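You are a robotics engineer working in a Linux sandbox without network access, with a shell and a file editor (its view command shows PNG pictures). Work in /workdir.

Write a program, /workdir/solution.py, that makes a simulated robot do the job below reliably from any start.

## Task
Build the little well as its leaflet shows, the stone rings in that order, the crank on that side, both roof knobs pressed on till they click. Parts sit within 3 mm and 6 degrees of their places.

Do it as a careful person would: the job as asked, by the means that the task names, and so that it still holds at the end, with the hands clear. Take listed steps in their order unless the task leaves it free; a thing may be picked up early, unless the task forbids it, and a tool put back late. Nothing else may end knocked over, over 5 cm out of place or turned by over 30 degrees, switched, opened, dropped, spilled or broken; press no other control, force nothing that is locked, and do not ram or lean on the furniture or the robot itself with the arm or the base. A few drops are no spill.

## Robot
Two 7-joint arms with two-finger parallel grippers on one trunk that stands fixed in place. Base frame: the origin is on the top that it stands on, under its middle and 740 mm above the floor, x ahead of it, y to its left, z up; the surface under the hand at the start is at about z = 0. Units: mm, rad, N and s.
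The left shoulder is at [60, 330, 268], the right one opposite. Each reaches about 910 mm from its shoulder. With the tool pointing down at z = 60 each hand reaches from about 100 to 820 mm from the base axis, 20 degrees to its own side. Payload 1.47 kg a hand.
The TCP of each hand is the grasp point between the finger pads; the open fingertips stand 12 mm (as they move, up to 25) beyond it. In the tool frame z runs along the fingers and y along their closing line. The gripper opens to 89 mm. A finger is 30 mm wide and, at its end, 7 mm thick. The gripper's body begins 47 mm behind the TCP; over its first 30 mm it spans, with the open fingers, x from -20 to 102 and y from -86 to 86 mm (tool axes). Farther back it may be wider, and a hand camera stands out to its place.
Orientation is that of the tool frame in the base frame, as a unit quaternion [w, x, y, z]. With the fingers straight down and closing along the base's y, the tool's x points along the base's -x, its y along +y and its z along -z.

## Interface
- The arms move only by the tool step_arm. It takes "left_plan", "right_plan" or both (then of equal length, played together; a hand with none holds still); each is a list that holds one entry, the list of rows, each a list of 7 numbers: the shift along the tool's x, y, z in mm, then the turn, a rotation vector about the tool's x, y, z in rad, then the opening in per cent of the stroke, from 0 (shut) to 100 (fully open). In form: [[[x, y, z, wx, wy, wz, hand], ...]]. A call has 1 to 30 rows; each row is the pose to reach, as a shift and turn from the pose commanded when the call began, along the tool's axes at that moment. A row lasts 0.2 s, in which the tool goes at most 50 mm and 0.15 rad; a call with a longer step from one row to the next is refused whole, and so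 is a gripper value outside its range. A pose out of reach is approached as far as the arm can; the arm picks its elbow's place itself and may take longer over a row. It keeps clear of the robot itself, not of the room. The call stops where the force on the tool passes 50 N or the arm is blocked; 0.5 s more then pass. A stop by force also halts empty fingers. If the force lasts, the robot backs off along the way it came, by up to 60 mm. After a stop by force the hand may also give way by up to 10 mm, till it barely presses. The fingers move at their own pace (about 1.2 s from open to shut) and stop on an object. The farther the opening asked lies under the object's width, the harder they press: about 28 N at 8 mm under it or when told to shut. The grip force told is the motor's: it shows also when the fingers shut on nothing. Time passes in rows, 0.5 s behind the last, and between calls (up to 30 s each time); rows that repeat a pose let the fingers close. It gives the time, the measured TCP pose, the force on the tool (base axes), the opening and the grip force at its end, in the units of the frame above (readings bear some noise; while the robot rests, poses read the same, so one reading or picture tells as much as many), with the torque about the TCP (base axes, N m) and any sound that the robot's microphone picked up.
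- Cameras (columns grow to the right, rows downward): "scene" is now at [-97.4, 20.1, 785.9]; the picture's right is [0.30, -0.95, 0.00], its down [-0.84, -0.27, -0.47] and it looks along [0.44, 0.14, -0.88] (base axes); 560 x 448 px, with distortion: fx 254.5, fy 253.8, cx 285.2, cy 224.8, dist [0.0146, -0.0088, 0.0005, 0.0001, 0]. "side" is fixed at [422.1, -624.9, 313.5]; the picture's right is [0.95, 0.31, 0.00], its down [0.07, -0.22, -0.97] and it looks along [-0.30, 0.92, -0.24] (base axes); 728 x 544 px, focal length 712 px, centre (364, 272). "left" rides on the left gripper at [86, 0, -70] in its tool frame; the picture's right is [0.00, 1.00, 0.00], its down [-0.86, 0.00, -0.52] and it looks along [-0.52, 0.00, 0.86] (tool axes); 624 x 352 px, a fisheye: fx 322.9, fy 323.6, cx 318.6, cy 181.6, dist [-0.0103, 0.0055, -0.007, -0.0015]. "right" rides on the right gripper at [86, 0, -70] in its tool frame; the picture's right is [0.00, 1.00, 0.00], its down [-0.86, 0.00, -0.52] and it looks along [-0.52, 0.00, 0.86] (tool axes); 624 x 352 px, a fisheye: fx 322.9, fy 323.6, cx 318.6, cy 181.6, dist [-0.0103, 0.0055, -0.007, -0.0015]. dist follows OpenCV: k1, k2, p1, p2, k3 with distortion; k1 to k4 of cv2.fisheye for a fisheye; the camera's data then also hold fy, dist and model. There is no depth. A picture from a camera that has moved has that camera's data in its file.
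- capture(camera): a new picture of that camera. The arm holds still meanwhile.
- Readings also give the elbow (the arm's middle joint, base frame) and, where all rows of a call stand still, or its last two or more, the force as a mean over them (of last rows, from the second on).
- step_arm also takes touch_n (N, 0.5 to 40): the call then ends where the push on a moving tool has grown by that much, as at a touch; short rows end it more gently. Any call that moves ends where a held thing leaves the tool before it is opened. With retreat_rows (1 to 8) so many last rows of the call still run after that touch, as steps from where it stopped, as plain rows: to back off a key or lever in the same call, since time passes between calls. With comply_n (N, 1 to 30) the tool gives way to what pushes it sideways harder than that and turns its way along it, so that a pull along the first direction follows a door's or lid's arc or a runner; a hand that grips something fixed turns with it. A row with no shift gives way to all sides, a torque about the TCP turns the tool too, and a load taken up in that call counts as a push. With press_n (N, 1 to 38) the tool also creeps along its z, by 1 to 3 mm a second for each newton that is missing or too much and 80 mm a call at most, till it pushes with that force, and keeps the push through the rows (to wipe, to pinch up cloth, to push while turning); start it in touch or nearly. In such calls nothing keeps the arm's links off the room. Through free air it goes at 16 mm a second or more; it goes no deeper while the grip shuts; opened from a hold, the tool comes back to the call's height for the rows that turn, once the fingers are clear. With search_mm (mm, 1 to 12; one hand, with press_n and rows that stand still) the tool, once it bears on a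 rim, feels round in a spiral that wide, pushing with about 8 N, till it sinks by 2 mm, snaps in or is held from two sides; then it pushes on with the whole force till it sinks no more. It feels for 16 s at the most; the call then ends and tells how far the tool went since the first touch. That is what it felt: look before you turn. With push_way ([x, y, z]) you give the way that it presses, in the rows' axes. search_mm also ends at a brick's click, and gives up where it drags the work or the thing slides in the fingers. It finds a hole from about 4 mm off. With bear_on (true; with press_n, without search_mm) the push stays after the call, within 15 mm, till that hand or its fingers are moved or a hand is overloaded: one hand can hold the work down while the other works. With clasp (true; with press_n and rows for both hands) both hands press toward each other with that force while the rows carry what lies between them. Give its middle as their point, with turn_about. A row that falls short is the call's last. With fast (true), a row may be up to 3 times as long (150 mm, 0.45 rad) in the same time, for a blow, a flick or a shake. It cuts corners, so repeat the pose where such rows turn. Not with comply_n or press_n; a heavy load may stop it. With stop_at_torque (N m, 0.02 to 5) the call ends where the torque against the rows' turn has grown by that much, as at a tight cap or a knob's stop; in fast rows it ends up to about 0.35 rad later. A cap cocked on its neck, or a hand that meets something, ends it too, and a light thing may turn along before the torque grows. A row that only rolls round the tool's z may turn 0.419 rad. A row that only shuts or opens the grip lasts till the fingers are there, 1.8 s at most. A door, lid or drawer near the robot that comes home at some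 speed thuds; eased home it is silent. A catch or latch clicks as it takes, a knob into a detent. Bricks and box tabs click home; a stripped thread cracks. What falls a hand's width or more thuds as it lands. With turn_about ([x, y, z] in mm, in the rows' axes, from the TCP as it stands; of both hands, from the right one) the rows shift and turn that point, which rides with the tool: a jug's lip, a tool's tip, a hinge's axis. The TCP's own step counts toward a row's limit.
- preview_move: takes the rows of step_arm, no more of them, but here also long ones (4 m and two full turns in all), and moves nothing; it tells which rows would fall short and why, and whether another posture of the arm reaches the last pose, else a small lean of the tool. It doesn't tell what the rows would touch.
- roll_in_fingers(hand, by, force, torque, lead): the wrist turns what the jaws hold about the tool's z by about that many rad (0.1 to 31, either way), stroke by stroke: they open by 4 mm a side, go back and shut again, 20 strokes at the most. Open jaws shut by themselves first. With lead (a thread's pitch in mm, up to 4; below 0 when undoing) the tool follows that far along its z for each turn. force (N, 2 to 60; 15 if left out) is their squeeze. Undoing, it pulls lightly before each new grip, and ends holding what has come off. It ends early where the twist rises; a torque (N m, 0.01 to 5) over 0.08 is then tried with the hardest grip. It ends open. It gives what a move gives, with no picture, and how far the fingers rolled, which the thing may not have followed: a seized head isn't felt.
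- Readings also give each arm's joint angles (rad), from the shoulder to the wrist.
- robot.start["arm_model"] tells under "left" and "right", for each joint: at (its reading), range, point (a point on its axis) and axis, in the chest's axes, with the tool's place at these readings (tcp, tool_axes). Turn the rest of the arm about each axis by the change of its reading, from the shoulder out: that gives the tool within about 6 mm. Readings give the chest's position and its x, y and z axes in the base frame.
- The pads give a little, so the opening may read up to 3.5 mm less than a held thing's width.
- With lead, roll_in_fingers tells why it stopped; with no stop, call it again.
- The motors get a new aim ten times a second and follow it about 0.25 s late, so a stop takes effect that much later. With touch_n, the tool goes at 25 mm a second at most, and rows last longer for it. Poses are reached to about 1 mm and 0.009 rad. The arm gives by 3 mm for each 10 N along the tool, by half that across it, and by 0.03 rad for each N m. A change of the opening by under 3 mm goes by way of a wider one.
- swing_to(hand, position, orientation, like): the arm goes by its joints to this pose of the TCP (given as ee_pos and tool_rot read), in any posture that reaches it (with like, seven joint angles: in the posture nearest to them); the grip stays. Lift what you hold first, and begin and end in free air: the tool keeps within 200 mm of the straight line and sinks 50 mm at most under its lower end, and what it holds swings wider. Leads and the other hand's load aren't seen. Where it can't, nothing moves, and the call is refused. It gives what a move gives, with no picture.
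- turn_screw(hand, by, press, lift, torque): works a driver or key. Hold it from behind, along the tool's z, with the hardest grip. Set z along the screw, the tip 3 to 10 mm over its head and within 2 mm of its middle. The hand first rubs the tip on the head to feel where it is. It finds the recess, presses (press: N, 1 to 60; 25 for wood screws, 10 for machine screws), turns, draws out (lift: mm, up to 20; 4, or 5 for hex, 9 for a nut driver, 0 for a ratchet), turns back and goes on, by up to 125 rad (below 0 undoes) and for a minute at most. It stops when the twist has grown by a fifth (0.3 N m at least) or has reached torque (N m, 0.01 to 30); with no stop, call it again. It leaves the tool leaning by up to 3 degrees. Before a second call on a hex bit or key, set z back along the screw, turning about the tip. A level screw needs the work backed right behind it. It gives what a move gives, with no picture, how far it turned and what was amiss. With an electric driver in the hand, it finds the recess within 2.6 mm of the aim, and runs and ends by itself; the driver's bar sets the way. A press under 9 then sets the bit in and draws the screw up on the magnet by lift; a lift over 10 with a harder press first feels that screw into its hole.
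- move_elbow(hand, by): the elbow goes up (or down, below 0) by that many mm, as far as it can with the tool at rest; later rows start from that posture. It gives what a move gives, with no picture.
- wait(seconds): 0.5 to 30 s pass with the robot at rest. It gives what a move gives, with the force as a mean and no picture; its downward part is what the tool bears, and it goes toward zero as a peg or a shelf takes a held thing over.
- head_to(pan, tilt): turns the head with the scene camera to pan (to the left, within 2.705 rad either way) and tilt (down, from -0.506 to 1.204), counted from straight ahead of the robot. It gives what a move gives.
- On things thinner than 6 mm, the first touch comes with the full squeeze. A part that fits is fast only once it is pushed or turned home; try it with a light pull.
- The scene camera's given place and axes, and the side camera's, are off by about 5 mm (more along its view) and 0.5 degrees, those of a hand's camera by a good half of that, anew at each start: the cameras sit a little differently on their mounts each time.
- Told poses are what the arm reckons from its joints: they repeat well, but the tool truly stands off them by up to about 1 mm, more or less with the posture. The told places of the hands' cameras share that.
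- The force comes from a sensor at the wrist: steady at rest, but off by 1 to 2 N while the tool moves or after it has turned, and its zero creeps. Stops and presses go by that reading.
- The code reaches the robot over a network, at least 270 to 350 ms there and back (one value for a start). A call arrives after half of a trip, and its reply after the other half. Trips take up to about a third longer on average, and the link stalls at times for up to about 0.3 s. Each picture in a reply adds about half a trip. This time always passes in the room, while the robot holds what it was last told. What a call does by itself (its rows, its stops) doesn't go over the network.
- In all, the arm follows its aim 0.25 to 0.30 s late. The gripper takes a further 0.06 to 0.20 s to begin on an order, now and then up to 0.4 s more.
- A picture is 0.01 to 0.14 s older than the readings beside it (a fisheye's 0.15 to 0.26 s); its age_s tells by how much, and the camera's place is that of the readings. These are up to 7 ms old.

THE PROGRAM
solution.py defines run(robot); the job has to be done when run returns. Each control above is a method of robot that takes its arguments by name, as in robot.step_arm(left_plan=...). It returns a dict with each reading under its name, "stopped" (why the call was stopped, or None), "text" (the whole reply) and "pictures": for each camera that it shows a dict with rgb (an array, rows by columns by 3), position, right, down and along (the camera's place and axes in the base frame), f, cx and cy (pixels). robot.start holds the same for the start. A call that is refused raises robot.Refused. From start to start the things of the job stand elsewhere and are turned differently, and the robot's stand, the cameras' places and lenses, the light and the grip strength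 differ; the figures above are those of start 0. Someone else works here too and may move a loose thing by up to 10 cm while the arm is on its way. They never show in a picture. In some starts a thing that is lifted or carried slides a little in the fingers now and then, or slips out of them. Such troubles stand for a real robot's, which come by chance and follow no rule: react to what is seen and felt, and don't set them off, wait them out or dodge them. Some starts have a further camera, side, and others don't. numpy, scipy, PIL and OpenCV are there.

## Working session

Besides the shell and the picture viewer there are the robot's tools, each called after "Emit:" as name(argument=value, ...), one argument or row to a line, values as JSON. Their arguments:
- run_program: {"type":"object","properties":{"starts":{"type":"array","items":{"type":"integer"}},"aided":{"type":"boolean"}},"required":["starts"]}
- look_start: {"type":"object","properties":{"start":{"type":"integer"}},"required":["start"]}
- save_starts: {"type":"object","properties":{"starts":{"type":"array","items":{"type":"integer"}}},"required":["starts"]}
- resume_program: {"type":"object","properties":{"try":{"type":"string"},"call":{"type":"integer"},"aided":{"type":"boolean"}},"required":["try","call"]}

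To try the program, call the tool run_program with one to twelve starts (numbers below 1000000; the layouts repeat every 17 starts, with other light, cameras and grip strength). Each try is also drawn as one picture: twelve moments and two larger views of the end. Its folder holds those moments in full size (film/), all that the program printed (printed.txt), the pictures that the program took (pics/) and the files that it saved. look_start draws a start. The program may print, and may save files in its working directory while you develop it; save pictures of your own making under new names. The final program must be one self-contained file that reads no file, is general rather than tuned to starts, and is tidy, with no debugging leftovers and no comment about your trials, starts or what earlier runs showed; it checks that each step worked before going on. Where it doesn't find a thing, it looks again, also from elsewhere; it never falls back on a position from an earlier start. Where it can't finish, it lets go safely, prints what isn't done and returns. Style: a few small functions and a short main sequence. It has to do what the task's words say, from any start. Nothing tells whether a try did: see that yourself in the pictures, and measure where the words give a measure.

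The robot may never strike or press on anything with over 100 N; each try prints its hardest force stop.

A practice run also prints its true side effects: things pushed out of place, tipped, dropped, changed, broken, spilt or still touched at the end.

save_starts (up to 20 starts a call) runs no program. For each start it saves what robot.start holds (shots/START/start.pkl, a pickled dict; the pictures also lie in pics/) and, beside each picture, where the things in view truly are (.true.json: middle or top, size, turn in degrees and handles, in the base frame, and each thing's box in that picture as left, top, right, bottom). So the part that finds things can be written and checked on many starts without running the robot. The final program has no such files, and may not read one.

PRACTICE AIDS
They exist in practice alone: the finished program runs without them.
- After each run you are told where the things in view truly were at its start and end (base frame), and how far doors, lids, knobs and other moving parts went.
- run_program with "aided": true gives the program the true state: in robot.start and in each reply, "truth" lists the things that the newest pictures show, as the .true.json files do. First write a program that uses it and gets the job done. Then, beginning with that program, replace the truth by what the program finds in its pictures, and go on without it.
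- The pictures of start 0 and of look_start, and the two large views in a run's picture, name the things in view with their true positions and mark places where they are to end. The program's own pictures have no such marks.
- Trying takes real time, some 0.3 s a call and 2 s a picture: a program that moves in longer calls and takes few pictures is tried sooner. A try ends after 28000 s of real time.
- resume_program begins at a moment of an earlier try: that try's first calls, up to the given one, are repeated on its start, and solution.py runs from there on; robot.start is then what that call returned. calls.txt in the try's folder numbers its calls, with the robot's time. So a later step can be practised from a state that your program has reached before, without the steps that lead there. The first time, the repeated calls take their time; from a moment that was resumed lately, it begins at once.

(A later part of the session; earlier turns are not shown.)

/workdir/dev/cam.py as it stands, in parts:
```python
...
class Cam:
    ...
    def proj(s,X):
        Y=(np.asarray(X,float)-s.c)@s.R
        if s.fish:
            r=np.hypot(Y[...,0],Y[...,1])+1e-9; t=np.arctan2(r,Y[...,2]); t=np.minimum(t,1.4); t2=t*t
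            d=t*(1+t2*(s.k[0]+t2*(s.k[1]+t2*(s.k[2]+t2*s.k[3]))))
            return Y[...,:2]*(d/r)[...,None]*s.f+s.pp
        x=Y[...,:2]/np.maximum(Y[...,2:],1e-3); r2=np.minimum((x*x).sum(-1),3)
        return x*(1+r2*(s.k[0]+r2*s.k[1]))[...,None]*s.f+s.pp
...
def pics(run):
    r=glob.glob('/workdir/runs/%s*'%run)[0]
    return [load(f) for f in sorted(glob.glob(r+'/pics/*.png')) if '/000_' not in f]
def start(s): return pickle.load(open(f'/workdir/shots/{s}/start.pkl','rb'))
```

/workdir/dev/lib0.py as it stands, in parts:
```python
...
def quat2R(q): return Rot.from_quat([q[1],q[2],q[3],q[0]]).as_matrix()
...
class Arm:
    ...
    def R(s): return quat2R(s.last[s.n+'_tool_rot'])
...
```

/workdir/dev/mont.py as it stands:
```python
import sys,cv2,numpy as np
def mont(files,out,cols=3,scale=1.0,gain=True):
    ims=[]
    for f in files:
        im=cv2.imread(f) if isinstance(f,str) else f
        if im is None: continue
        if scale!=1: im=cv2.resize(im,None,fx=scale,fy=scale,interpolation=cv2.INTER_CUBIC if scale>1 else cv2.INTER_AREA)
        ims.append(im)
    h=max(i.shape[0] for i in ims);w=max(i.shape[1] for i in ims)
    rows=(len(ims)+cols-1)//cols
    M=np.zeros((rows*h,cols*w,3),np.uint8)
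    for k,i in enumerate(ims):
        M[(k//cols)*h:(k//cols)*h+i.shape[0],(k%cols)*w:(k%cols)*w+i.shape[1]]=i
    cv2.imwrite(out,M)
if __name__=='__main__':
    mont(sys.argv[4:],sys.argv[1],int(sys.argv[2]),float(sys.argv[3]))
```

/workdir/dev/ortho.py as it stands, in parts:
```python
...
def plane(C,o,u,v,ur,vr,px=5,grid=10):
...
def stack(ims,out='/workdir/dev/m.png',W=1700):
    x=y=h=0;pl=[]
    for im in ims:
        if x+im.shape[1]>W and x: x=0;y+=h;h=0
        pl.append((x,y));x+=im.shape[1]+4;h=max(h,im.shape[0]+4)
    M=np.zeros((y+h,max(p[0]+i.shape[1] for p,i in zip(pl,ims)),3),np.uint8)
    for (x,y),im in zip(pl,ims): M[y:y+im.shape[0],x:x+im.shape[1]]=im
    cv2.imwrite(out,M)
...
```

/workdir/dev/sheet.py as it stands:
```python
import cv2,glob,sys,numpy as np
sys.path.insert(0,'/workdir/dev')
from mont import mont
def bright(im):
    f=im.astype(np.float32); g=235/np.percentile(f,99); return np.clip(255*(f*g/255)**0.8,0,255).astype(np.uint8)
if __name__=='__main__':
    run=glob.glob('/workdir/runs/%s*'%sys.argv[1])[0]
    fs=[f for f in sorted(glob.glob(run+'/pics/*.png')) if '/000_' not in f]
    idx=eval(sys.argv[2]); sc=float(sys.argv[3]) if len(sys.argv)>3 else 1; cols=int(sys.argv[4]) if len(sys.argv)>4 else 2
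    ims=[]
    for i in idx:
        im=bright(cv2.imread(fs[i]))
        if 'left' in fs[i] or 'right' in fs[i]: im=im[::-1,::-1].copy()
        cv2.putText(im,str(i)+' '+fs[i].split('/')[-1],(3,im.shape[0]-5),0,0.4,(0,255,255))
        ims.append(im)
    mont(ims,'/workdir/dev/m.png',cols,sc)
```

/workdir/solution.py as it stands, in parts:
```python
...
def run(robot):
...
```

View /workdir/dev/m.png

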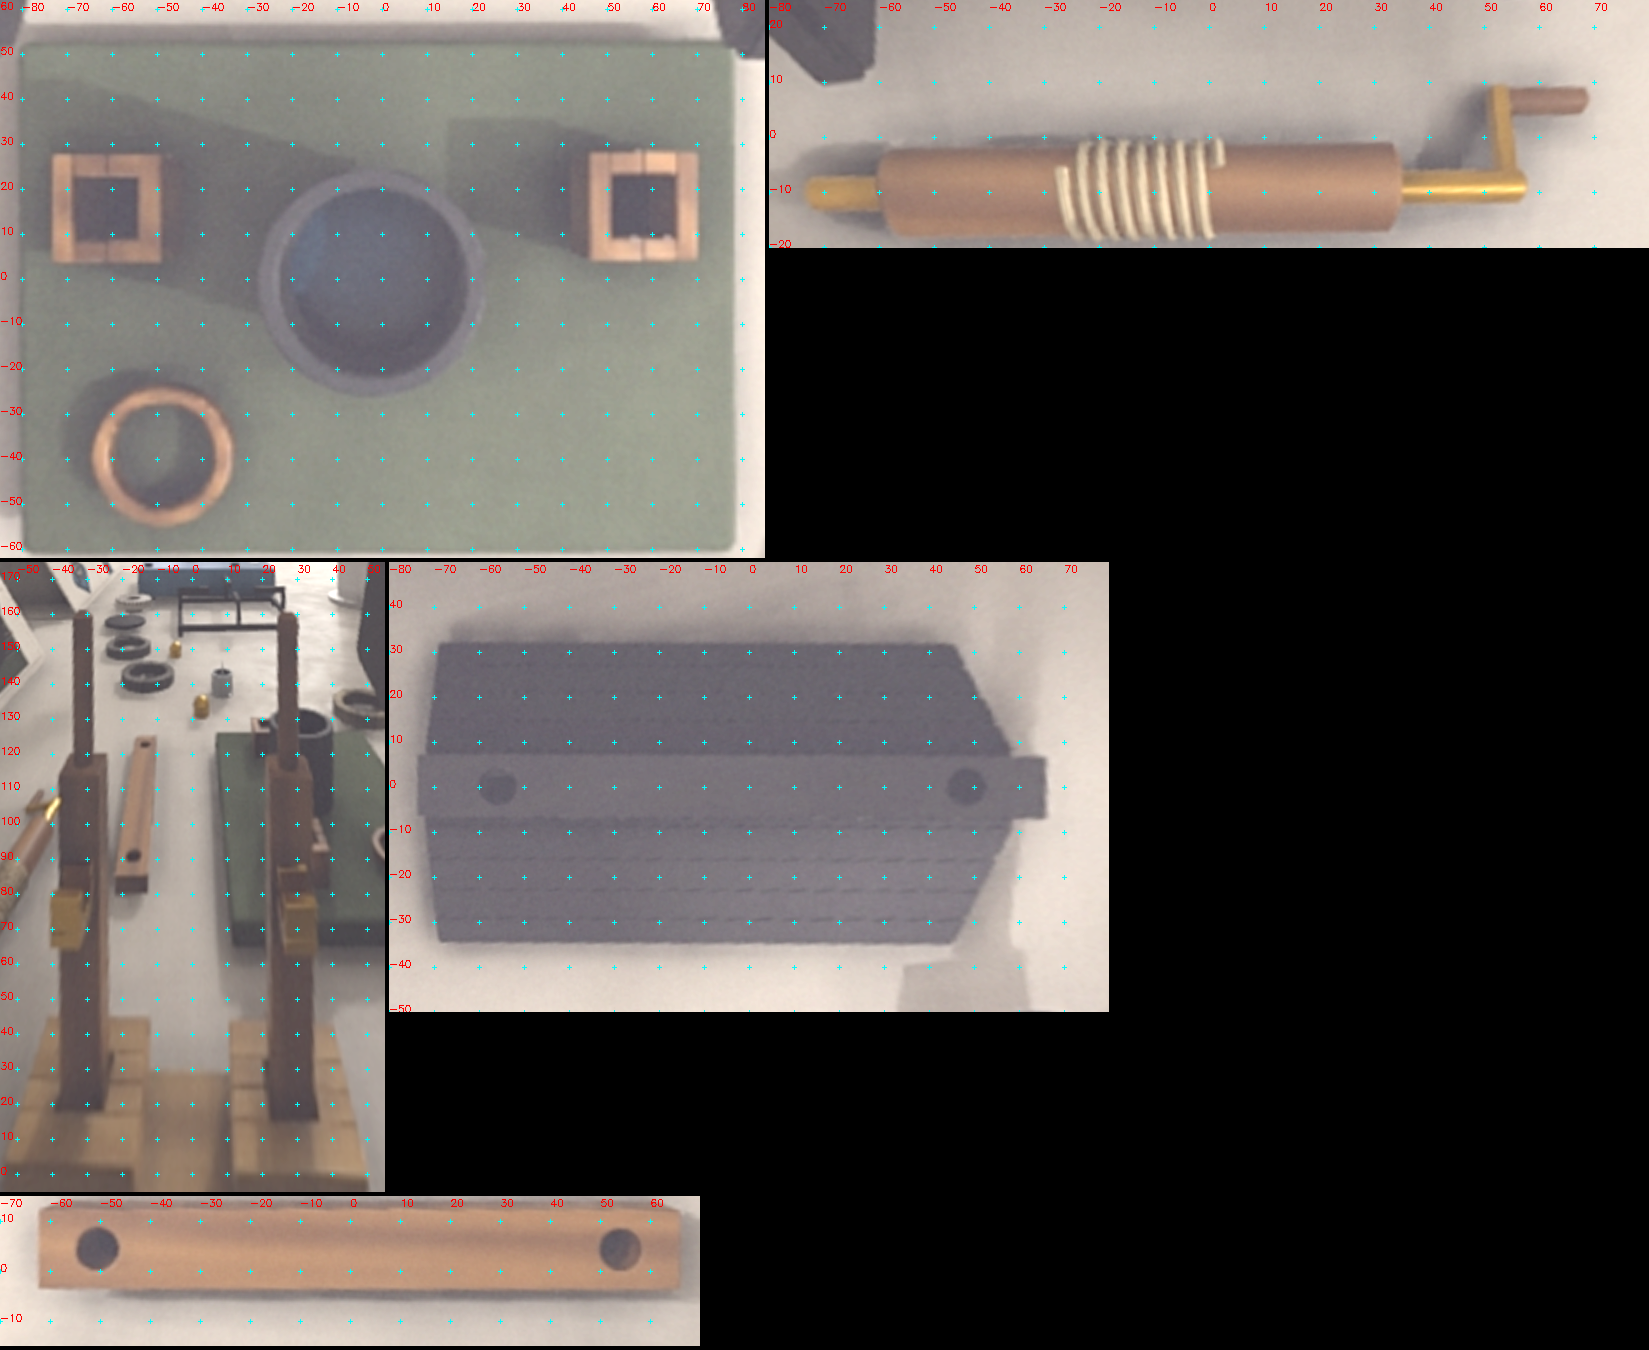

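```bash
cd /workdir/dev; python3 - <<'E'
from cam import *
from lib0 import *
np.set_printoptions(precision=2,suppress=True)
N=np.array([[0,1,0],[-0.856,0,-0.517],[-0.517,0,0.856]]).T
for s in range(17):
    d=start(s);o=''
    for n in('left','right'):
        C=Cam(d['pictures'][n]);R=quat2R(d[n+'_tool_rot']);o+=str((C.c-d[n+'_ee_pos'])@R)+str(np.degrees(Rot.from_matrix(R.T@C.R@N.T).as_rotvec()))+'  '
    print(s,o,C.pp,C.k*100)
E
python3 - <<'E'
from ortho import *
P=[Cam(p) for p in pics('004')]
Q=[Cam(p) for p in pics('003')]
def crop(C,X,w,h,sc):
    u,v=C.proj(np.array(X,float)).astype(int); im=bright(C.rgb[...,::-1].copy())[max(0,v-h):v+h,max(0,u-w):u+w][::-1,::-1]
    return cv2.resize(im,None,fx=sc,fy=sc,interpolation=cv2.INTER_CUBIC)
ims=[crop(P[3],[270,315,110],50,80,5),crop(Q[9],[352,71,9],35,35,6),crop(Q[7],[352,71,9],30,30,7),crop(Q[8],[299,16,17],45,55,5),crop(Q[12],[360,350,85],80,30,5),crop(Q[8],[380,-70,9],25,25,7),crop(P[6],[396,353,15],45,35,5)]
stack(ims)
E
```

```text
0 [ 85.4  -0.7 -69.6][-0.03  0.01 -0.12]  [ 87.5   0.1 -70. ][-0.01 -0.01 -0.14]   [318.6 181.6] [-1.03  0.55 -0.7  -0.15]
1 [ 85.3   -0.49 -69.5 ][ 0.12 -0.05  0.07]  [ 87.96   0.4  -70.28][ 0.05  0.01 -0.04]   [318.6 181.6] [-1.03  0.55 -0.7  -0.15]
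2 [ 85.9   1.3 -69.7][ 0.    0.01 -0.06]  [ 86.    -1.43 -70.3 ][-0.03  0.05 -0.06]   [318.6 181.6] [-1.03  0.55 -0.7  -0.15]
3 [ 85.9   -1.33 -69.5 ][-0.02  0.06  0.  ]  [ 87.44   1.23 -70.13][ 0.03  0.   -0.12]   [318.6 181.6] [-1.03  0.55 -0.7  -0.15]
4 [ 87.6   -0.56 -69.7 ][-0.03 -0.02 -0.05]  [ 85.    0.8 -70.3][-0.07  0.03 -0.08]   [318.6 181.6] [-1.03  0.55 -0.7  -0.15]
5 [ 85.    0.7 -69.7][ 0.   -0.02 -0.02]  [ 87.6  -1.3 -70.1][ 0.05 -0.02 -0.  ]   [318.6 181.6] [-1.03  0.55 -0.7  -0.15]
6 [ 87.8   0.3 -69.2][-0.   -0.06 -0.06]  [ 84.8    0.27 -70.1 ][ 0.05 -0.07  0.02]   [318.6 181.6] [-1.03  0.55 -0.7  -0.15]
7 [ 85.36  -0.3  -69.77][ 0.03  0.03 -0.03]  [ 87.6    0.33 -70.5 ][-0.05 -0.04  0.04]   [318.6 181.6] [-1.03  0.55 -0.7  -0.15]
8 [ 86.4  -1.  -69.9][ 0.02  0.04 -0.02]  [ 87.    1.1 -70.1][0.01 0.04 0.01]   [318.6 181.6] [-1.03  0.55 -0.7  -0.15]
9 [ 87.    1.2 -69.6][-0.04  0.   -0.06]  [ 85.   -0.8 -70.1][-0.03 -0.02 -0.04]   [318.6 181.6] [-1.03  0.55 -0.7  -0.15]
10 [ 86.82   1.06 -69.75][-0.01  0.01 -0.01]  [ 85.2  -0.6 -69.8][-0.03 -0.04 -0.  ]   [318.6 181.6] [-1.03  0.55 -0.7  -0.15]
11 [ 86.4  -1.5 -69.8][ 0.   -0.04 -0.04]  [ 86.76   1.4  -70.17][-0.    0.04 -0.02]   [318.6 181.6] [-1.03  0.55 -0.7  -0.15]
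12 [ 85.7   -0.93 -69.7 ][-0.06 -0.    0.1 ]  [ 87.22   0.67 -69.75][-0.07  0.    0.14]   [318.6 181.6] [-1.03  0.55 -0.7  -0.15]
13 [ 85.46  -1.14 -69.67][-0.11 -0.06  0.12]  [ 87.6   0.5 -70. ][-0.04 -0.08  0.08]   [318.6 181.6] [-1.03  0.55 -0.7  -0.15]
14 [ 84.7   0.1 -69.6][-0.03 -0.07  0.04]  [ 87.76  -0.82 -69.97][-0.08 -0.03 -0.02]   [318.6 181.6] [-1.03  0.55 -0.7  -0.15]
15 [ 85.56  -0.44 -69.67][-0.01 -0.05 -0.06]  [ 87.44   0.13 -70.13][-0.03 -0.15 -0.07]   [318.6 181.6] [-1.03  0.55 -0.7  -0.15]
16 [ 85.1  -0.7 -69.5][ 0.05 -0.06 -0.08]  [ 87.94   0.18 -70.12][ 0.12 -0.08  0.01]   [318.6 181.6] [-1.03  0.55 -0.7  -0.15]
```

View /workdir/dev/m.png

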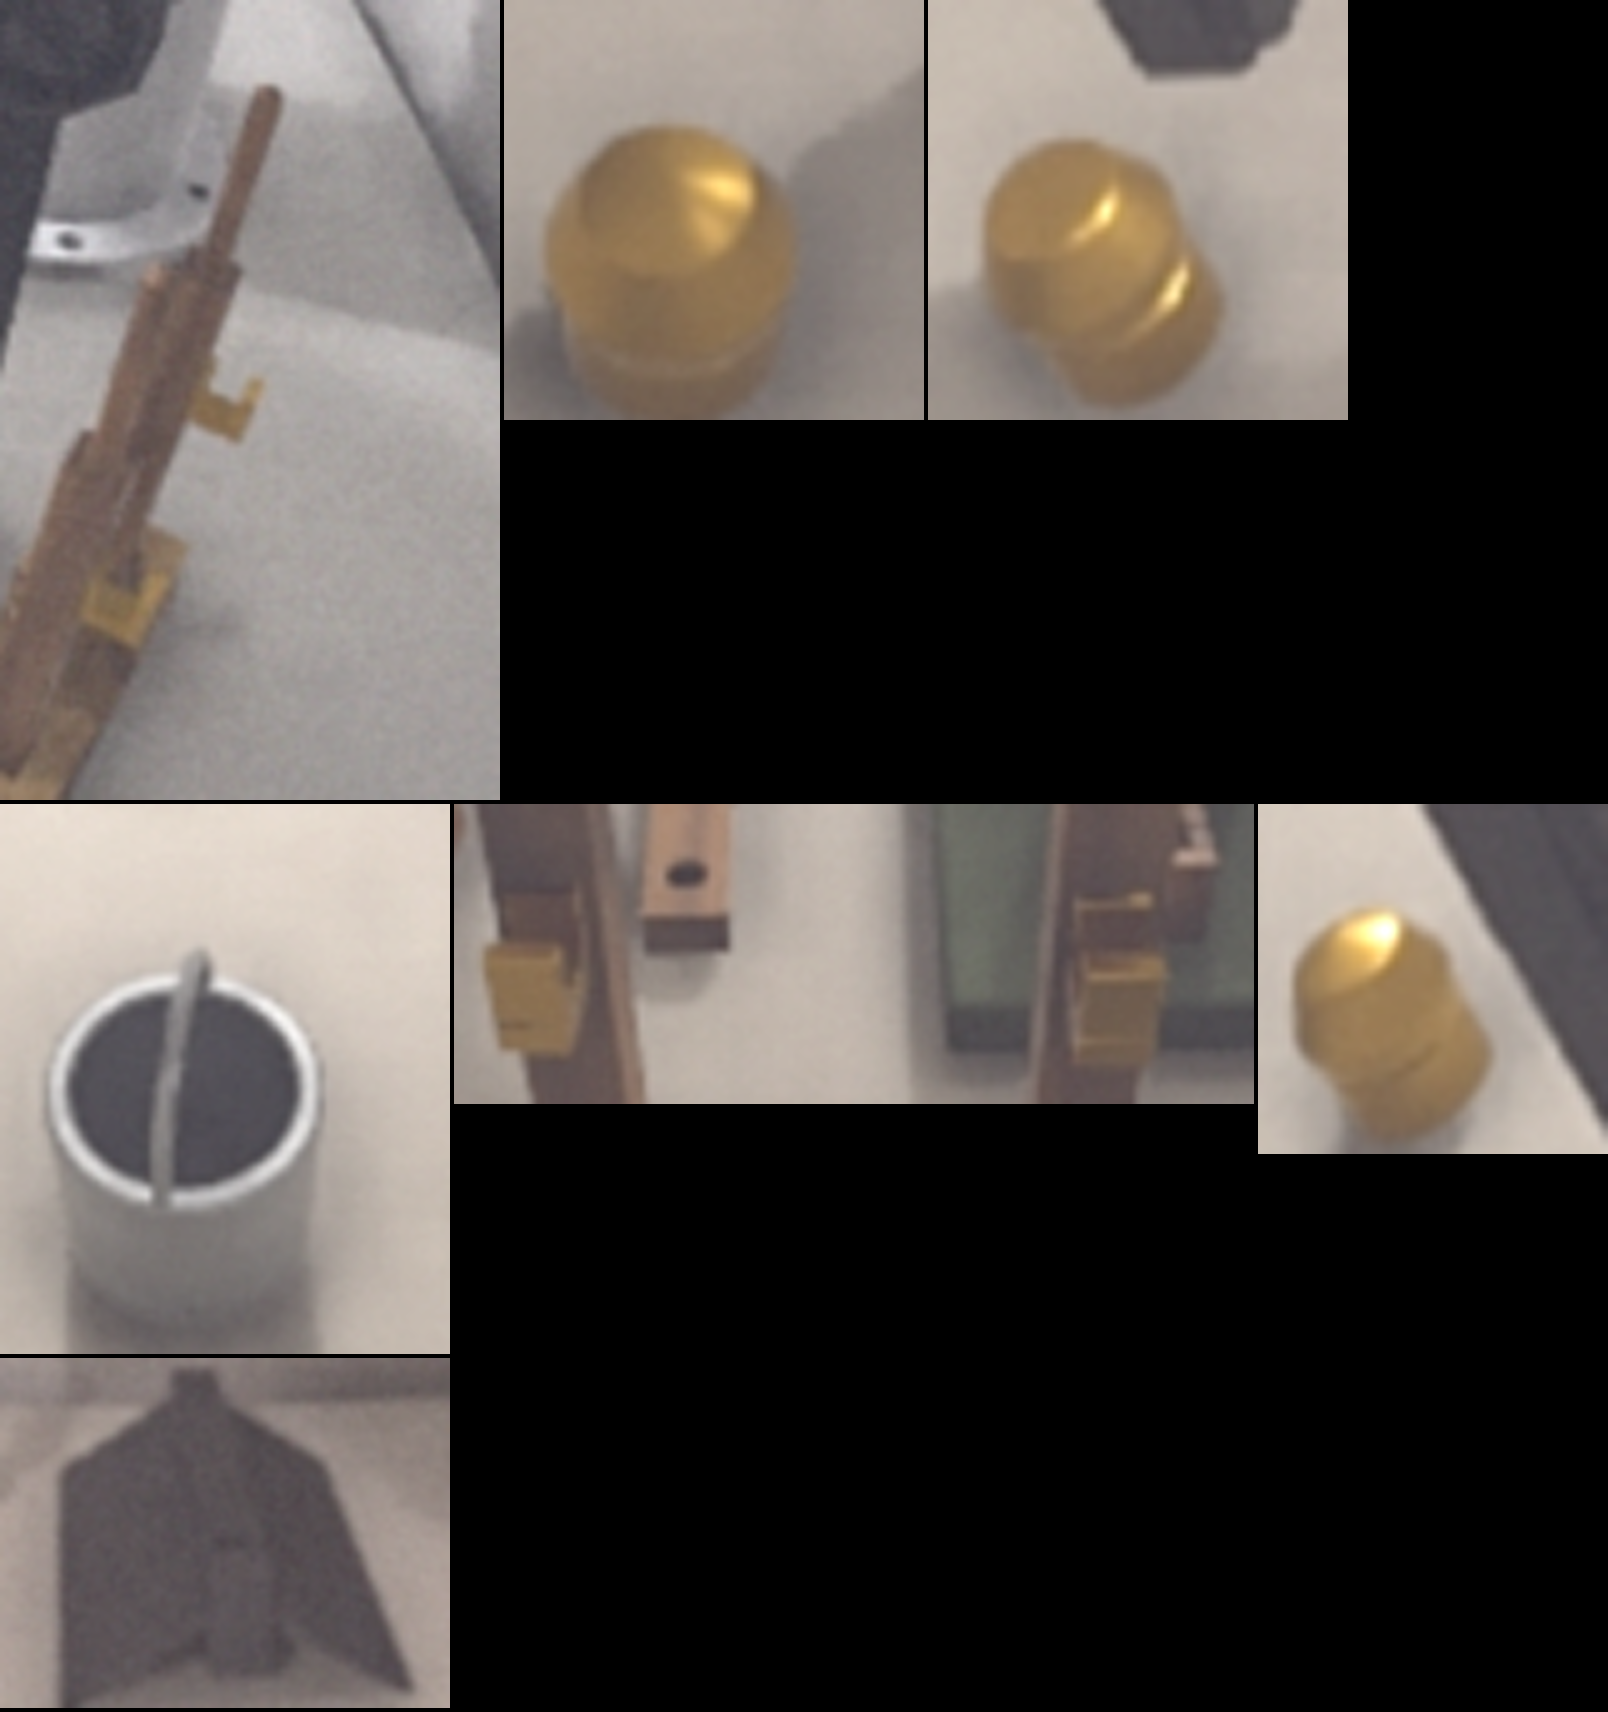

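```bash
mkdir -p /workdir/src; cd /workdir
cat > build.sh <<'E'
#!/bin/bash
cd /workdir; python3 - "$@" <<'P'
import glob,sys
parts=[open(f).read().strip('\n') for f in sorted(glob.glob('src/*.py'))]+[open(f).read() for f in sys.argv[1:]]
open('solution.py','w').write('\n\n\n'.join(parts)+'\n')
P
python3 -c "import solution"
E
chmod +x build.sh
cat > src/00_head.py <<'E'
"""Builds the little well that its leaflet shows.

The hand camera is calibrated on the well's base, the leaflet is read, and each part is found by
fitting its shape to the edges in the pictures. A part is looked at again before it is gripped, in
the fingers and in its place. Lengths are in mm, angles in degrees (joints in rad), poses are 4 x 4.
"""
import itertools
from collections import namedtuple

import cv2
import numpy as np
from numpy.linalg import inv, norm
from scipy.optimize import least_squares
from scipy.spatial.transform import Rotation
E
cat > src/10_geometry.py <<'E'
# ---------------------------------------------------------------- poses and solids

def shift(x=0.0, y=0.0, z=0.0):
    pose = np.eye(4)
    pose[:3, 3] = x, y, z
    return pose


def turn(x=0.0, y=0.0, z=0.0):
    """The pose turned by a rotation vector in degrees."""
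    pose = np.eye(4)
    pose[:3, :3] = cv2.Rodrigues(np.radians([x, y, z], dtype=float))[0]
    return pose


def twist(six):
    return shift(*six[:3]) @ turn(*six[3:])


def untwist(pose):
    return np.r_[pose[:3, 3], Rotation.from_matrix(pose[:3, :3]).as_rotvec(degrees=True)]


def moved(pose, points):
    return np.asarray(points, float) @ pose[:3, :3].T + pose[:3, 3]


def spot(pose):
    return pose[:3, 3]


def heading(pose):
    return np.degrees(np.arctan2(pose[1, 0], pose[0, 0]))


def unit(vectors):
    return vectors / (norm(vectors, axis=-1, keepdims=True) + 1e-9)


def grid(*axes):
    return np.stack(np.meshgrid(*axes, indexing="ij"), -1)


Solid = namedtuple("Solid", "kind pose half colour")  # a flat one is only an outline, as of a hole


def box(x, y, z, colour=None, pose=np.eye(4)):
    """A block given by its ranges along x, y and z."""
    ends = np.array([x, y, z], float)
    return Solid("box", pose @ shift(*ends.mean(1)), np.ptp(ends, axis=1) / 2, colour)


def rod(radius, z, colour=None, pose=np.eye(4)):
    return Solid("rod", pose @ shift(z=np.mean(z)), np.array([radius, radius, np.ptp(z) / 2]), colour)


def ball(radius, z, colour=None):
    return Solid("ball", shift(z=z), np.full(3, float(radius)), colour)


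def placed(pose, solids):
    return [solid._replace(pose=pose @ solid.pose) for solid in solids]


def local(solid, points):
    return (points - solid.pose[:3, 3]) @ solid.pose[:3, :3]


def distance(solids, points):
    """How far each point is from the nearest solid; below zero inside."""
    nearest = np.full(points.shape[:-1], 1e4)
    for solid in solids:
        p = np.abs(local(solid, points))
        if solid.kind == "ball":
            over = norm(p, axis=-1, keepdims=True) - solid.half[0]
        elif solid.kind == "rod":
            over = np.stack([norm(p[..., :2], axis=-1), p[..., 2]], -1) - solid.half[1:]
        else:
            over = p - solid.half
        nearest = np.minimum(nearest, norm(np.maximum(over, 0), axis=-1) + np.minimum(over.max(-1), 0))
    return nearest


def hidden(solids, points, eye, swell=-0.25):
    """Which points the solids hide from the eye."""
    result = np.zeros(len(points), bool)
    for solid in solids:
        if solid.half[2] == 0:
            continue
        p, half = local(solid, points), solid.half + swell
        d = local(solid, eye) - p + 1e-9
        ends = np.stack([(-half - p) / d, (half - p) / d])
        first, last = np.maximum(ends.min(0).max(1), 0), np.minimum(ends.max(0).min(1), 1)
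        if solid.kind != "box":
            n = 2 if solid.kind == "rod" else 3
            a, b = (d[:, :n] ** 2).sum(1), (p * d)[:, :n].sum(1)
            root = np.sqrt(np.maximum(b * b - a * ((p[:, :n] ** 2).sum(1) - half[0] ** 2), 0))
            first, last = np.maximum(first, (-b - root) / a), np.minimum(last, (-b + root) / a)
        result |= first < last
    return result


def curves(solid, eye, step):
    """The edges and contours of a solid as seen from the eye: runs of points in its own frame."""
    def line(a, b):
        return np.linspace(a, b, int(norm(np.subtract(a, b)) / step) + 3)

    def circle(middle, u, v):
        t = np.linspace(0, 2 * np.pi, int(2 * np.pi * norm(u) / step) + 9)[:, None]
        return middle + np.cos(t) * u + np.sin(t) * v

    r, _, h = solid.half
    if solid.kind == "ball":
        u = unit(np.cross(eye, [0.6, 0.8, 0.001]))
        return [circle(0, r * u, r * unit(np.cross(eye, u)))]
    levels = {h, -h}
    if solid.kind == "box":
        corners = list(itertools.product((r, -r), (solid.half[1], -solid.half[1]), levels))
        return [line(a, b) for a, b in itertools.combinations(corners, 2) if np.not_equal(a, b).sum() == 1]
    runs = [circle([0, 0, z], np.array([r, 0, 0]), np.array([0, r, 0])) for z in levels]
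    if h and norm(eye[:2]) > r:
        for t in np.arctan2(eye[1], eye[0]) + np.array([1, -1]) * np.arccos(r / norm(eye[:2])):
            runs.append(line([r * np.cos(t), r * np.sin(t), -h], [r * np.cos(t), r * np.sin(t), h]))
    return runs


def outline(solids, eye, step):
    """Points along all edges and contours, with the way each runs."""
    runs = [moved(solid.pose, run) for solid in solids for run in curves(solid, local(solid, eye), step)]
    return (np.concatenate([(run[1:] + run[:-1]) / 2 for run in runs]),
            unit(np.concatenate([run[1:] - run[:-1] for run in runs])))
E
cat > dev/dims.py <<'E'
"""bundle adjustment with free dimensions (dev only)"""
import sys; sys.path.insert(0,'/workdir')
from solution import *
from cam import Cam,pics
from sheet import bright
from ortho import stack
X=turn(y=90)
def fingers(w):
    tip=12+np.sqrt(55**2-(w/2-8.9)**2)-42.04
    return [box((-17,17),sorted((s*(w/2-1),s*(w/2+16))),(-70,tip+2)) for s in(1,-1)]+[box((-17,17),sorted((s*(w/2),s*(w/2+45))),(-80,tip-42)) for s in(1,-1)]
MOUNT=np.eye(4); MOUNT[:3,:3]=np.array([[0,1,0],[-0.856,0,-0.517],[-0.517,0,0.856]]).T; MOUNT[:3,3]=86,0,-70
class V(Cam):
    def __init__(s,p,w=88.8):
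        Cam.__init__(s,p); s.T0=np.eye(4); s.T0[:3,:3]=s.R; s.T0[:3,3]=s.c; s.w=w
        s.img=np.log(cv2.GaussianBlur(s.rgb.astype(np.float32),(0,0),0.7)+20)
    def set(s,d):
        s.T=s.T0@twist(d); s.R=s.T[:3,:3]; s.c=s.T[:3,3]
def adjust(views,build,par,free,rounds=(5,4,3,2,2,1.5),viewsig=(0.3,0.03),show=None,step=1.5):
    """par: dict name->value ; free: dict name->sigma ; build(par)-> list of lists of solids(world); views[i].grp= calibration group"""
    names=list(free); x0=np.array([par[n] for n in names],float); sig=np.array([free[n] for n in names],float)
    nv=len(views); x=np.r_[x0,np.zeros(6*nv)]; prior=x.copy(); sig=np.r_[sig,np.tile([viewsig[0]]*3+[viewsig[1]]*3,nv)]
    def state(x):
        p=dict(par); p.update(zip(names,x)); 
        for k,v in enumerate(views): v.set(np.array([p.get(f'{v.grp}{i}',0) for i in range(6)])+x[len(names)+6*k:][:6])
        return p,build(p)
    def resample(runs,counts):
        return np.concatenate([np.stack([np.interp(np.linspace(0,1,n),np.linspace(0,1,len(r)),r[:,j]) for j in range(3)],-1) if len(r)!=n else r for r,n in zip(runs,counts)])
    for R in rounds:
        p,S=state(x); data=[]
        for v in views:
            P,Tn=outline(S,v.c,step); uv=v.proj(P)
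            ok=(uv[:,0]>8)&(uv[:,0]<590)&(uv[:,1]>6)&(uv[:,1]<345)&(norm(P-v.c,axis=1)<getattr(v,'far',330))&((P-v.c)@v.R[:,2]>20)
            ok&=~hidden(S+placed(v.T@inv(MOUNT),fingers(v.w)),P,v.c)&(P[:,2]>0.7)
            t=unit(v.proj(P+0.2*Tn)-uv); n=t@[[0,1],[-1,0]]
            o=np.arange(-R-1,R+1.01,0.25); q=(uv[:,None]+o[None,:,None]*n[:,None])
            prof=sum(cv2.remap(v.img,*(q+k*t[:,None]).astype(np.float32).transpose(2,0,1),cv2.INTER_CUBIC) for k in(-1,0,1))/3
            g=norm(prof[:,4:]-prof[:,:-4],axis=-1); o=o[2:-2]
            pk=(g[:,1:-1]>=g[:,2:])&(g[:,1:-1]>g[:,:-2]); sc=pk*np.sqrt(g[:,1:-1])*np.exp(-(o[1:-1]/R)**2); j=sc.argmax(1)+1; i=np.arange(len(j))
            a,b,c=g[i,j-1],g[i,j],g[i,j+1]; off=o[j]+0.25*0.5*(a-c)/np.minimum(a-2*b+c,-1e-6)
            good=ok&(sc.max(1)>0)&(b>0.03)
            data.append((good,(uv+off[:,None]*n)[good],n[good],np.minimum(b[good]/0.12,1),ok,len(P)))
        def res(x):
            p,S=state(x); out=[]
            for v,(good,tg,n,w,_,N) in zip(views,data):
                P,_=outline(S,v.c,step)
                if len(P)!=N: return None
                out.append(((v.proj(P[good])-tg)*n).sum(1))
            return np.concatenate(out)
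        r=res(x); J=np.zeros((len(r),len(x))); edges=np.cumsum([0]+[d[0].sum() for d in data])
        for k in range(len(names)):
            for e in(0.01,-0.01):
                y=x.copy();y[k]+=e; r2=res(y)
                if r2 is not None: J[:,k]=(r2-r)/e; break
        for k in range(6):
            y=x.copy(); y[len(names)+k::6]+=0.01; d=(res(y)-r)/0.01
            for i in range(nv): J[edges[i]:edges[i+1],len(names)+6*i+k]=d[edges[i]:edges[i+1]]
        w0=np.concatenate([d[3] for d in data]); dx=np.zeros(len(x))
        for it in range(8):
            w=w0/(1+((r+J@dx)/(0.25*R))**2)/4
            H=J.T@(J*w[:,None])+np.diag(1/sig**2); dx=np.linalg.solve(H,-J.T@(w*r)-(x-prior)/sig**2)
        x=x+dx
    p,S=state(x); sd=np.sqrt(np.diag(inv(H)))
    print('median res',np.median(abs(r+J@dx)),len(r)); print('  '.join('%s=%.2f(%.2f)'%(n,p[n],s) for n,s in zip(names,sd)))
    if show:
        ims=[]
        for k,centre,half,sc in show:
            v=views[k]; P,_=outline(S,v.c,0.8); ok=~hidden(S,P,v.c); uv=v.proj(P[ok]); im=cv2.resize(bright(v.rgb[...,::-1].copy()),None,fx=sc,fy=sc,interpolation=cv2.INTER_CUBIC)
            for u in (uv+0.5)*sc-0.5:
                if 0<=u[0]<im.shape[1]-1 and 0<=u[1]<im.shape[0]-1: im[int(round(u[1])),int(round(u[0]))]=(255,0,0)
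            u,w=(v.proj(np.array(centre,float))*sc).astype(int); ims.append(im[max(0,w-half[1]*sc):w+half[1]*sc,max(0,u-half[0]*sc):u+half[0]*sc][::-1,::-1])
        stack(ims)
    return p,x[len(names):].reshape(-1,6)
def base(p):
    S=[box((-78,78),(-56,56),(0,p['pt'])),rod(p['sr'],(p['pt'],p['sh']),pose=shift(0,p['sy'])),rod(p['si'],(p['sh'],p['sh']),pose=shift(0,p['sy']))]
    for s in(1,-1):
        T=shift(s*p['kx'],p['ky']); S+=[box((-p['ko'],p['ko']),(-p['ko'],p['ko']),(p['pt'],p['kh']),pose=T),box((-p['ki'],p['ki']),(-p['ki'],p['ki']),(p['kh'],p['kh']),pose=T)]
    T=shift(p['ex'],p['ey']); return S+[rod(p['eo'],(p['pt'],p['eh']),pose=T),rod(p['ei'],(p['eh'],p['eh']),pose=T)]
def at(p,n): return shift(p[n+'x'],p[n+'y'],p.get(n+'z',0))@turn(z=p.get(n+'a',0))
E
./build.sh; cd dev; cat > d1.py <<'E'
from dims import *
P=pics('003'); views=[V(P[k]) for k in (0,1,2,6,11,12)]
for v in views: v.grp='c'
par=dict(Bx=286,By=200,Ba=-90,pt=10,sr=17.5,sh=60,sy=16,si=14.5,kx=52,ky=16,ko=10.5,ki=6.5,kh=28,ex=-44,ey=-32,eo=15,ei=12,eh=16,c0=0,c1=0,c2=0,c3=0,c4=0,c5=0)
free={k:3 for k in par}; free.update(Bx=.5,By=.5,Ba=.3,c3=.4,c4=.4,c5=.4)
p,_=adjust(views,lambda p:placed(at(p,'B'),base(p)[:1]),par,{k:free[k] for k in free if k[0] in 'Bc'},rounds=(14,10,6,4))
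p,e=adjust(views,lambda p:placed(at(p,'B'),base(p)),p,free,rounds=(8,6,5,4,3,2,2,1.5),show=[(0,[286,200,20],(160,110),3),(2,[286,200,20],(120,130),3)])
print(e.round(2))
E
python3 d1.py
```

```text
median res 0.36638003940655073 1449
Bx=286.62(0.22)  By=199.57(0.24)  Ba=-90.18(0.14)  c0=-2.30(0.57)  c1=-1.55(0.47)  c2=2.28(0.21)  c3=-0.61(0.12)  c4=0.08(0.13)  c5=0.32(0.15)
median res 0.30880186398732434 3616
Bx=286.24(0.24)  By=199.13(0.24)  Ba=-90.11(0.12)  pt=11.54(0.66)  sr=16.50(0.11)  sh=59.69(0.65)  sy=9.72(0.15)  si=16.51(0.12)  kx=52.24(0.11)  ky=19.79(0.12)  ko=10.40(0.06)  ki=6.36(0.09)  kh=31.50(0.66)  ex=-44.53(0.16)  ey=-30.83(0.13)  eo=12.73(0.11)  ei=12.83(0.13)  eh=18.56(0.68)  c0=-2.77(0.39)  c1=3.31(0.46)  c2=1.94(0.64)  c3=-0.01(0.09)  c4=0.12(0.08)  c5=0.29(0.12)
[[ 0.1   0.1  -0.01 -0.    0.   -0.01]
 [ 0.05  0.14  0.11 -0.   -0.    0.  ]
 [-0.13  0.14 -0.19 -0.   -0.    0.  ]
 [-0.12 -0.06  0.03  0.   -0.   -0.  ]
 [ 0.07 -0.13  0.03  0.01  0.    0.  ]
 [ 0.04 -0.14  0.03  0.01  0.    0.  ]]
```

View /workdir/dev/m.png

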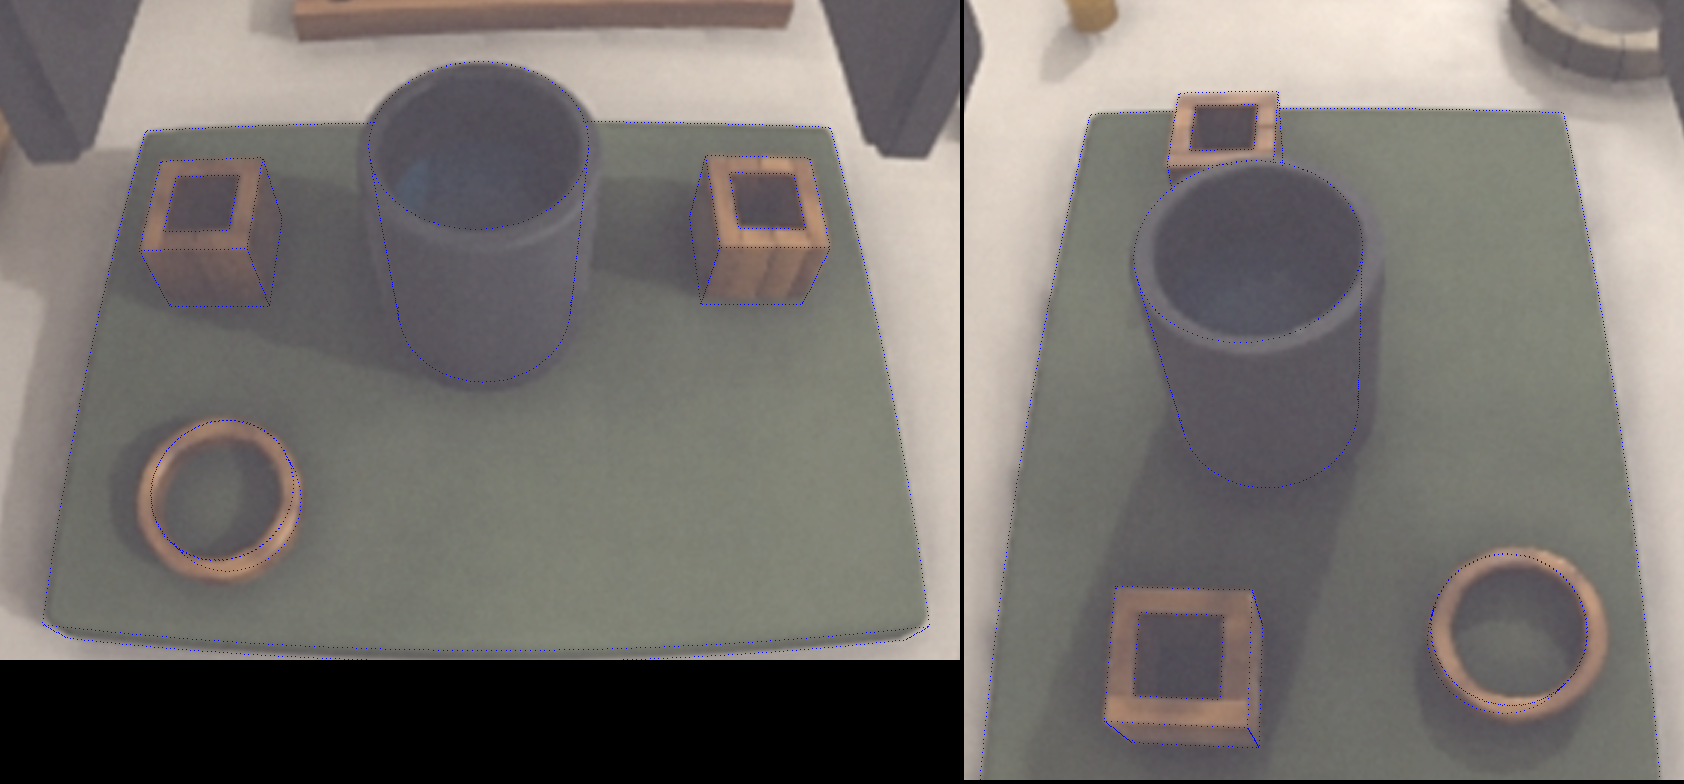

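```bash
cd /workdir/dev; cat > d1.py <<'E'
from dims import *
P=pics('003'); views=[V(P[k]) for k in range(13)]
for v in views: v.grp='c'; v.far=240
def post(p):
    return [box((-6,6),(-6,6),(0,p['Pq'])),rod(p['Pr'],(p['Pq'],p['Ph'])),box((-p['Uw'],p['Uw']),(-p['Uy'],-6),(p['U0'],p['U1'])),
       box((-p['Uw'],p['Uw']),(-p['Uy'],-p['Ui']),(p['U1'],p['U2'])),box((-p['Uw'],p['Uw']),(-p['Uj'],-6),(p['U1'],p['U2']))]
def block(p):
    S=[box((-50,50),(-18,18),(0,5))]
    for s in(1,-1): S+=[box((s*30-p['Kw'],s*30+p['Kw']),(-p['Kw'],p['Kw']),(5,23))]+placed(shift(s*30,0,5),post(p))
    return S
def windlass(p):
    T=turn(y=90); C=turn(x=p['Wt'])
    return [rod(p['Wr'],(-p['Wl'],p['Wl']),pose=T),rod(p['Wx_'],(-p['W1'],p['W2']),pose=T),rod(p['Wo'],(-14,14),pose=T),rod(p['Wh'],(p['W2']-3,p['W3']),pose=C@shift(0,p['Wc'])@T),box((p['W2']-4.5,p['W2']-1.5),(0,p['Wc']+2),(-2,2),pose=C)]
def beam(p): return [box((-p['Ml'],p['Ml']),(-p['Mw'],p['Mw']),(0,10))]+[rod(p['Mr'],(10,10),pose=shift(s*p['Mh'])) for s in(1,-1)]
def roof(p):
    S=[box((-70,70),(-p['Rw'],p['Rw']),(p['R0'],37))]+[rod(p['Rr'],(37,37),pose=shift(s*52)) for s in(1,-1)]
    for a in(0,180): S.append(box((-p['Rl'],p['Rl']),(0,p['Rs']),(-3,0),pose=turn(z=a)@shift(0,7,p['R1'])@turn(x=-p['Rt'])))
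    return S
def ring(p,n): return [rod(p[n+'o'],(0,12)),rod(p[n+'i'],(12,12))]
def pail(p): return [rod(p['Lo'],(0,p['Lh'])),rod(p['Li'],(p['Lh'],p['Lh']))]
def knob(p): return [rod(p['Nr'],(0,p['Nh'])),ball(p['Nb'],p['Nc'])]
par=dict(Bx=286,By=200,Ba=-90,pt=11,sr=18.3,sh=60,sy=9.2,si=15.3,kx=52,ky=20,ko=10.4,ki=6.4,kh=31,ex=-44,ey=-31,eo=14,ei=11.3,eh=18.5,c0=-2.7,c1=3.3,c2=1.9,c3=0,c4=0.1,c5=0.3,
 Kx=360,Ky=339,Ka=178,Kw=17.5,Pq=113,Pr=3.2,Ph=157,Uw=4.5,Uy=17.5,U0=72,U1=77,U2=84,Ui=15,Uj=7,
 Wx=451.6,Wy=260,Wz=8.5,Wa=-97,Wr=7.7,Wl=47,Wx_=3,W1=59,W2=70,W3=82,Wo=8.8,Wh=2.5,Wc=17,Wt=-15,
 Mx=392,My=185,Ma=93,Ml=64,Mw=8,Mr=4,Mh=52,Rx=274,Ry=450,Ra=-9,Rw=7,Rr=4,R0=22,Rl=68,Rs=42,R1=27,Rt=35,
 Gx=209,Gy=71,Go=26,Gi=19,Hx=406,Hy=0,Ho=26,Hi=19,Ix=128,Iy=48,Io=28,Ii=19,Lx=299,Ly=16,Lo=10,Li=8.5,Lh=22,Nx=352,Ny=71,Nr=7,Nh=6,Nb=7.4,Nc=11)
free={k:1.5 for k in par}; free.update({k:.5 for k in par if k[0] in 'BKMRGHILN' and k[1:] in('x','y','a')}); free.update(c3=.4,c4=.4,c5=.4,sh=.3,Wt=5,Rt=5,Ph=.4)
def build(p):
    return sum([placed(at(p,n),S) for n,S in dict(B=base(p),K=block(p),W=windlass(p),M=beam(p),R=roof(p),G=ring(p,'G'),H=ring(p,'H'),I=ring(p,'I'),L=pail(p),N=knob(p)).items()],[])
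p,e=adjust(views,build,par,free,rounds=(6,5,4,3,2,2,1.5),step=2,show=[(2,[286,200,20],(80,110),2),(12,[360,345,90],(90,140),2),(4,[453,240,8],(190,50),2),(10,[274,450,30],(100,140),2),(8,[290,16,10],(280,70),2),(9,[352,71,9],(30,30),4)])
print(e.round(2)[:,:3].T); import json; json.dump(p,open('p1.json','w'))
E
time python3 d1.py
```

```text
median res 0.3028963950960456 9036
Bx=286.27(0.15)  By=199.41(0.14)  Ba=-90.04(0.07)  pt=11.96(0.16)  sr=18.08(0.11)  sh=60.04(0.19)  sy=8.27(0.13)  si=15.26(0.11)  kx=52.14(0.10)  ky=19.90(0.11)  ko=10.37(0.06)  ki=6.34(0.09)  kh=32.00(0.19)  ex=-44.75(0.13)  ey=-32.35(0.14)  eo=14.38(0.10)  ei=11.30(0.12)  eh=19.39(0.34)  c0=-2.39(0.17)  c1=3.90(0.19)  c2=1.65(0.14)  c3=0.09(0.06)  c4=0.09(0.04)  c5=0.21(0.03)  Kx=359.99(0.15)  Ky=338.07(0.18)  Ka=178.11(0.16)  Kw=17.05(0.08)  Pq=112.06(0.33)  Pr=2.77(0.09)  Ph=157.00(0.29)  Uw=4.30(0.10)  Uy=17.37(0.36)  U0=73.97(0.68)  U1=76.01(0.41)  U2=86.19(0.37)  Ui=13.91(0.45)  Uj=6.30(0.47)  Wx=450.18(0.18)  Wy=260.66(0.22)  Wz=8.20(0.31)  Wa=-96.60(0.12)  Wr=6.86(0.13)  Wl=46.85(0.22)  Wx_=2.07(0.11)  W1=58.49(0.78)  W2=70.45(0.22)  W3=83.24(0.39)  Wo=8.98(0.13)  Wh=2.43(0.12)  Wc=16.89(0.33)  Wt=-17.17(1.46)  Mx=391.72(0.13)  My=184.72(0.14)  Ma=92.72(0.07)  Ml=63.74(0.13)  Mw=7.89(0.05)  Mr=4.17(0.08)  Mh=52.02(0.13)  Rx=274.16(0.24)  Ry=449.09(0.23)  Ra=-9.34(0.11)  Rw=6.89(0.13)  Rr=4.19(0.25)  R0=22.00(1.50)  Rl=70.08(0.27)  Rs=41.86(0.76)  R1=27.05(0.80)  Rt=35.55(1.09)  Gx=209.49(0.21)  Gy=70.17(0.19)  Go=26.63(0.15)  Gi=19.11(0.13)  Hx=405.50(0.22)  Hy=-0.89(0.21)  Ho=26.66(0.11)  Hi=19.63(0.16)  Ix=128.01(0.38)  Iy=47.75(0.26)  Io=28.85(0.22)  Ii=19.05(0.28)  Lx=299.05(0.19)  Ly=16.02(0.23)  Lo=9.93(0.12)  Li=8.37(0.12)  Lh=22.26(0.37)  Nx=351.88(0.19)  Ny=70.75(0.21)  Nr=6.64(0.18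)  Nh=6.57(0.65)  Nb=7.22(0.15)  Nc=10.50(0.42)
[[ 0.1   0.14 -0.27  0.19  0.01 -0.07  0.2  -0.08 -0.39 -0.06  0.32 -0.
  -0.09]
 [ 0.13 -0.01 -0.02  0.13  0.09 -0.12  0.28  0.04 -0.3  -0.02 -0.01 -0.04
  -0.13]
 [ 0.02  0.09 -0.28  0.12  0.22 -0.05  0.11  0.11 -0.33  0.14 -0.08 -0.05
  -0.03]]
real	1m4.502s
user	1m6.103s
sys	0m0.168s
```

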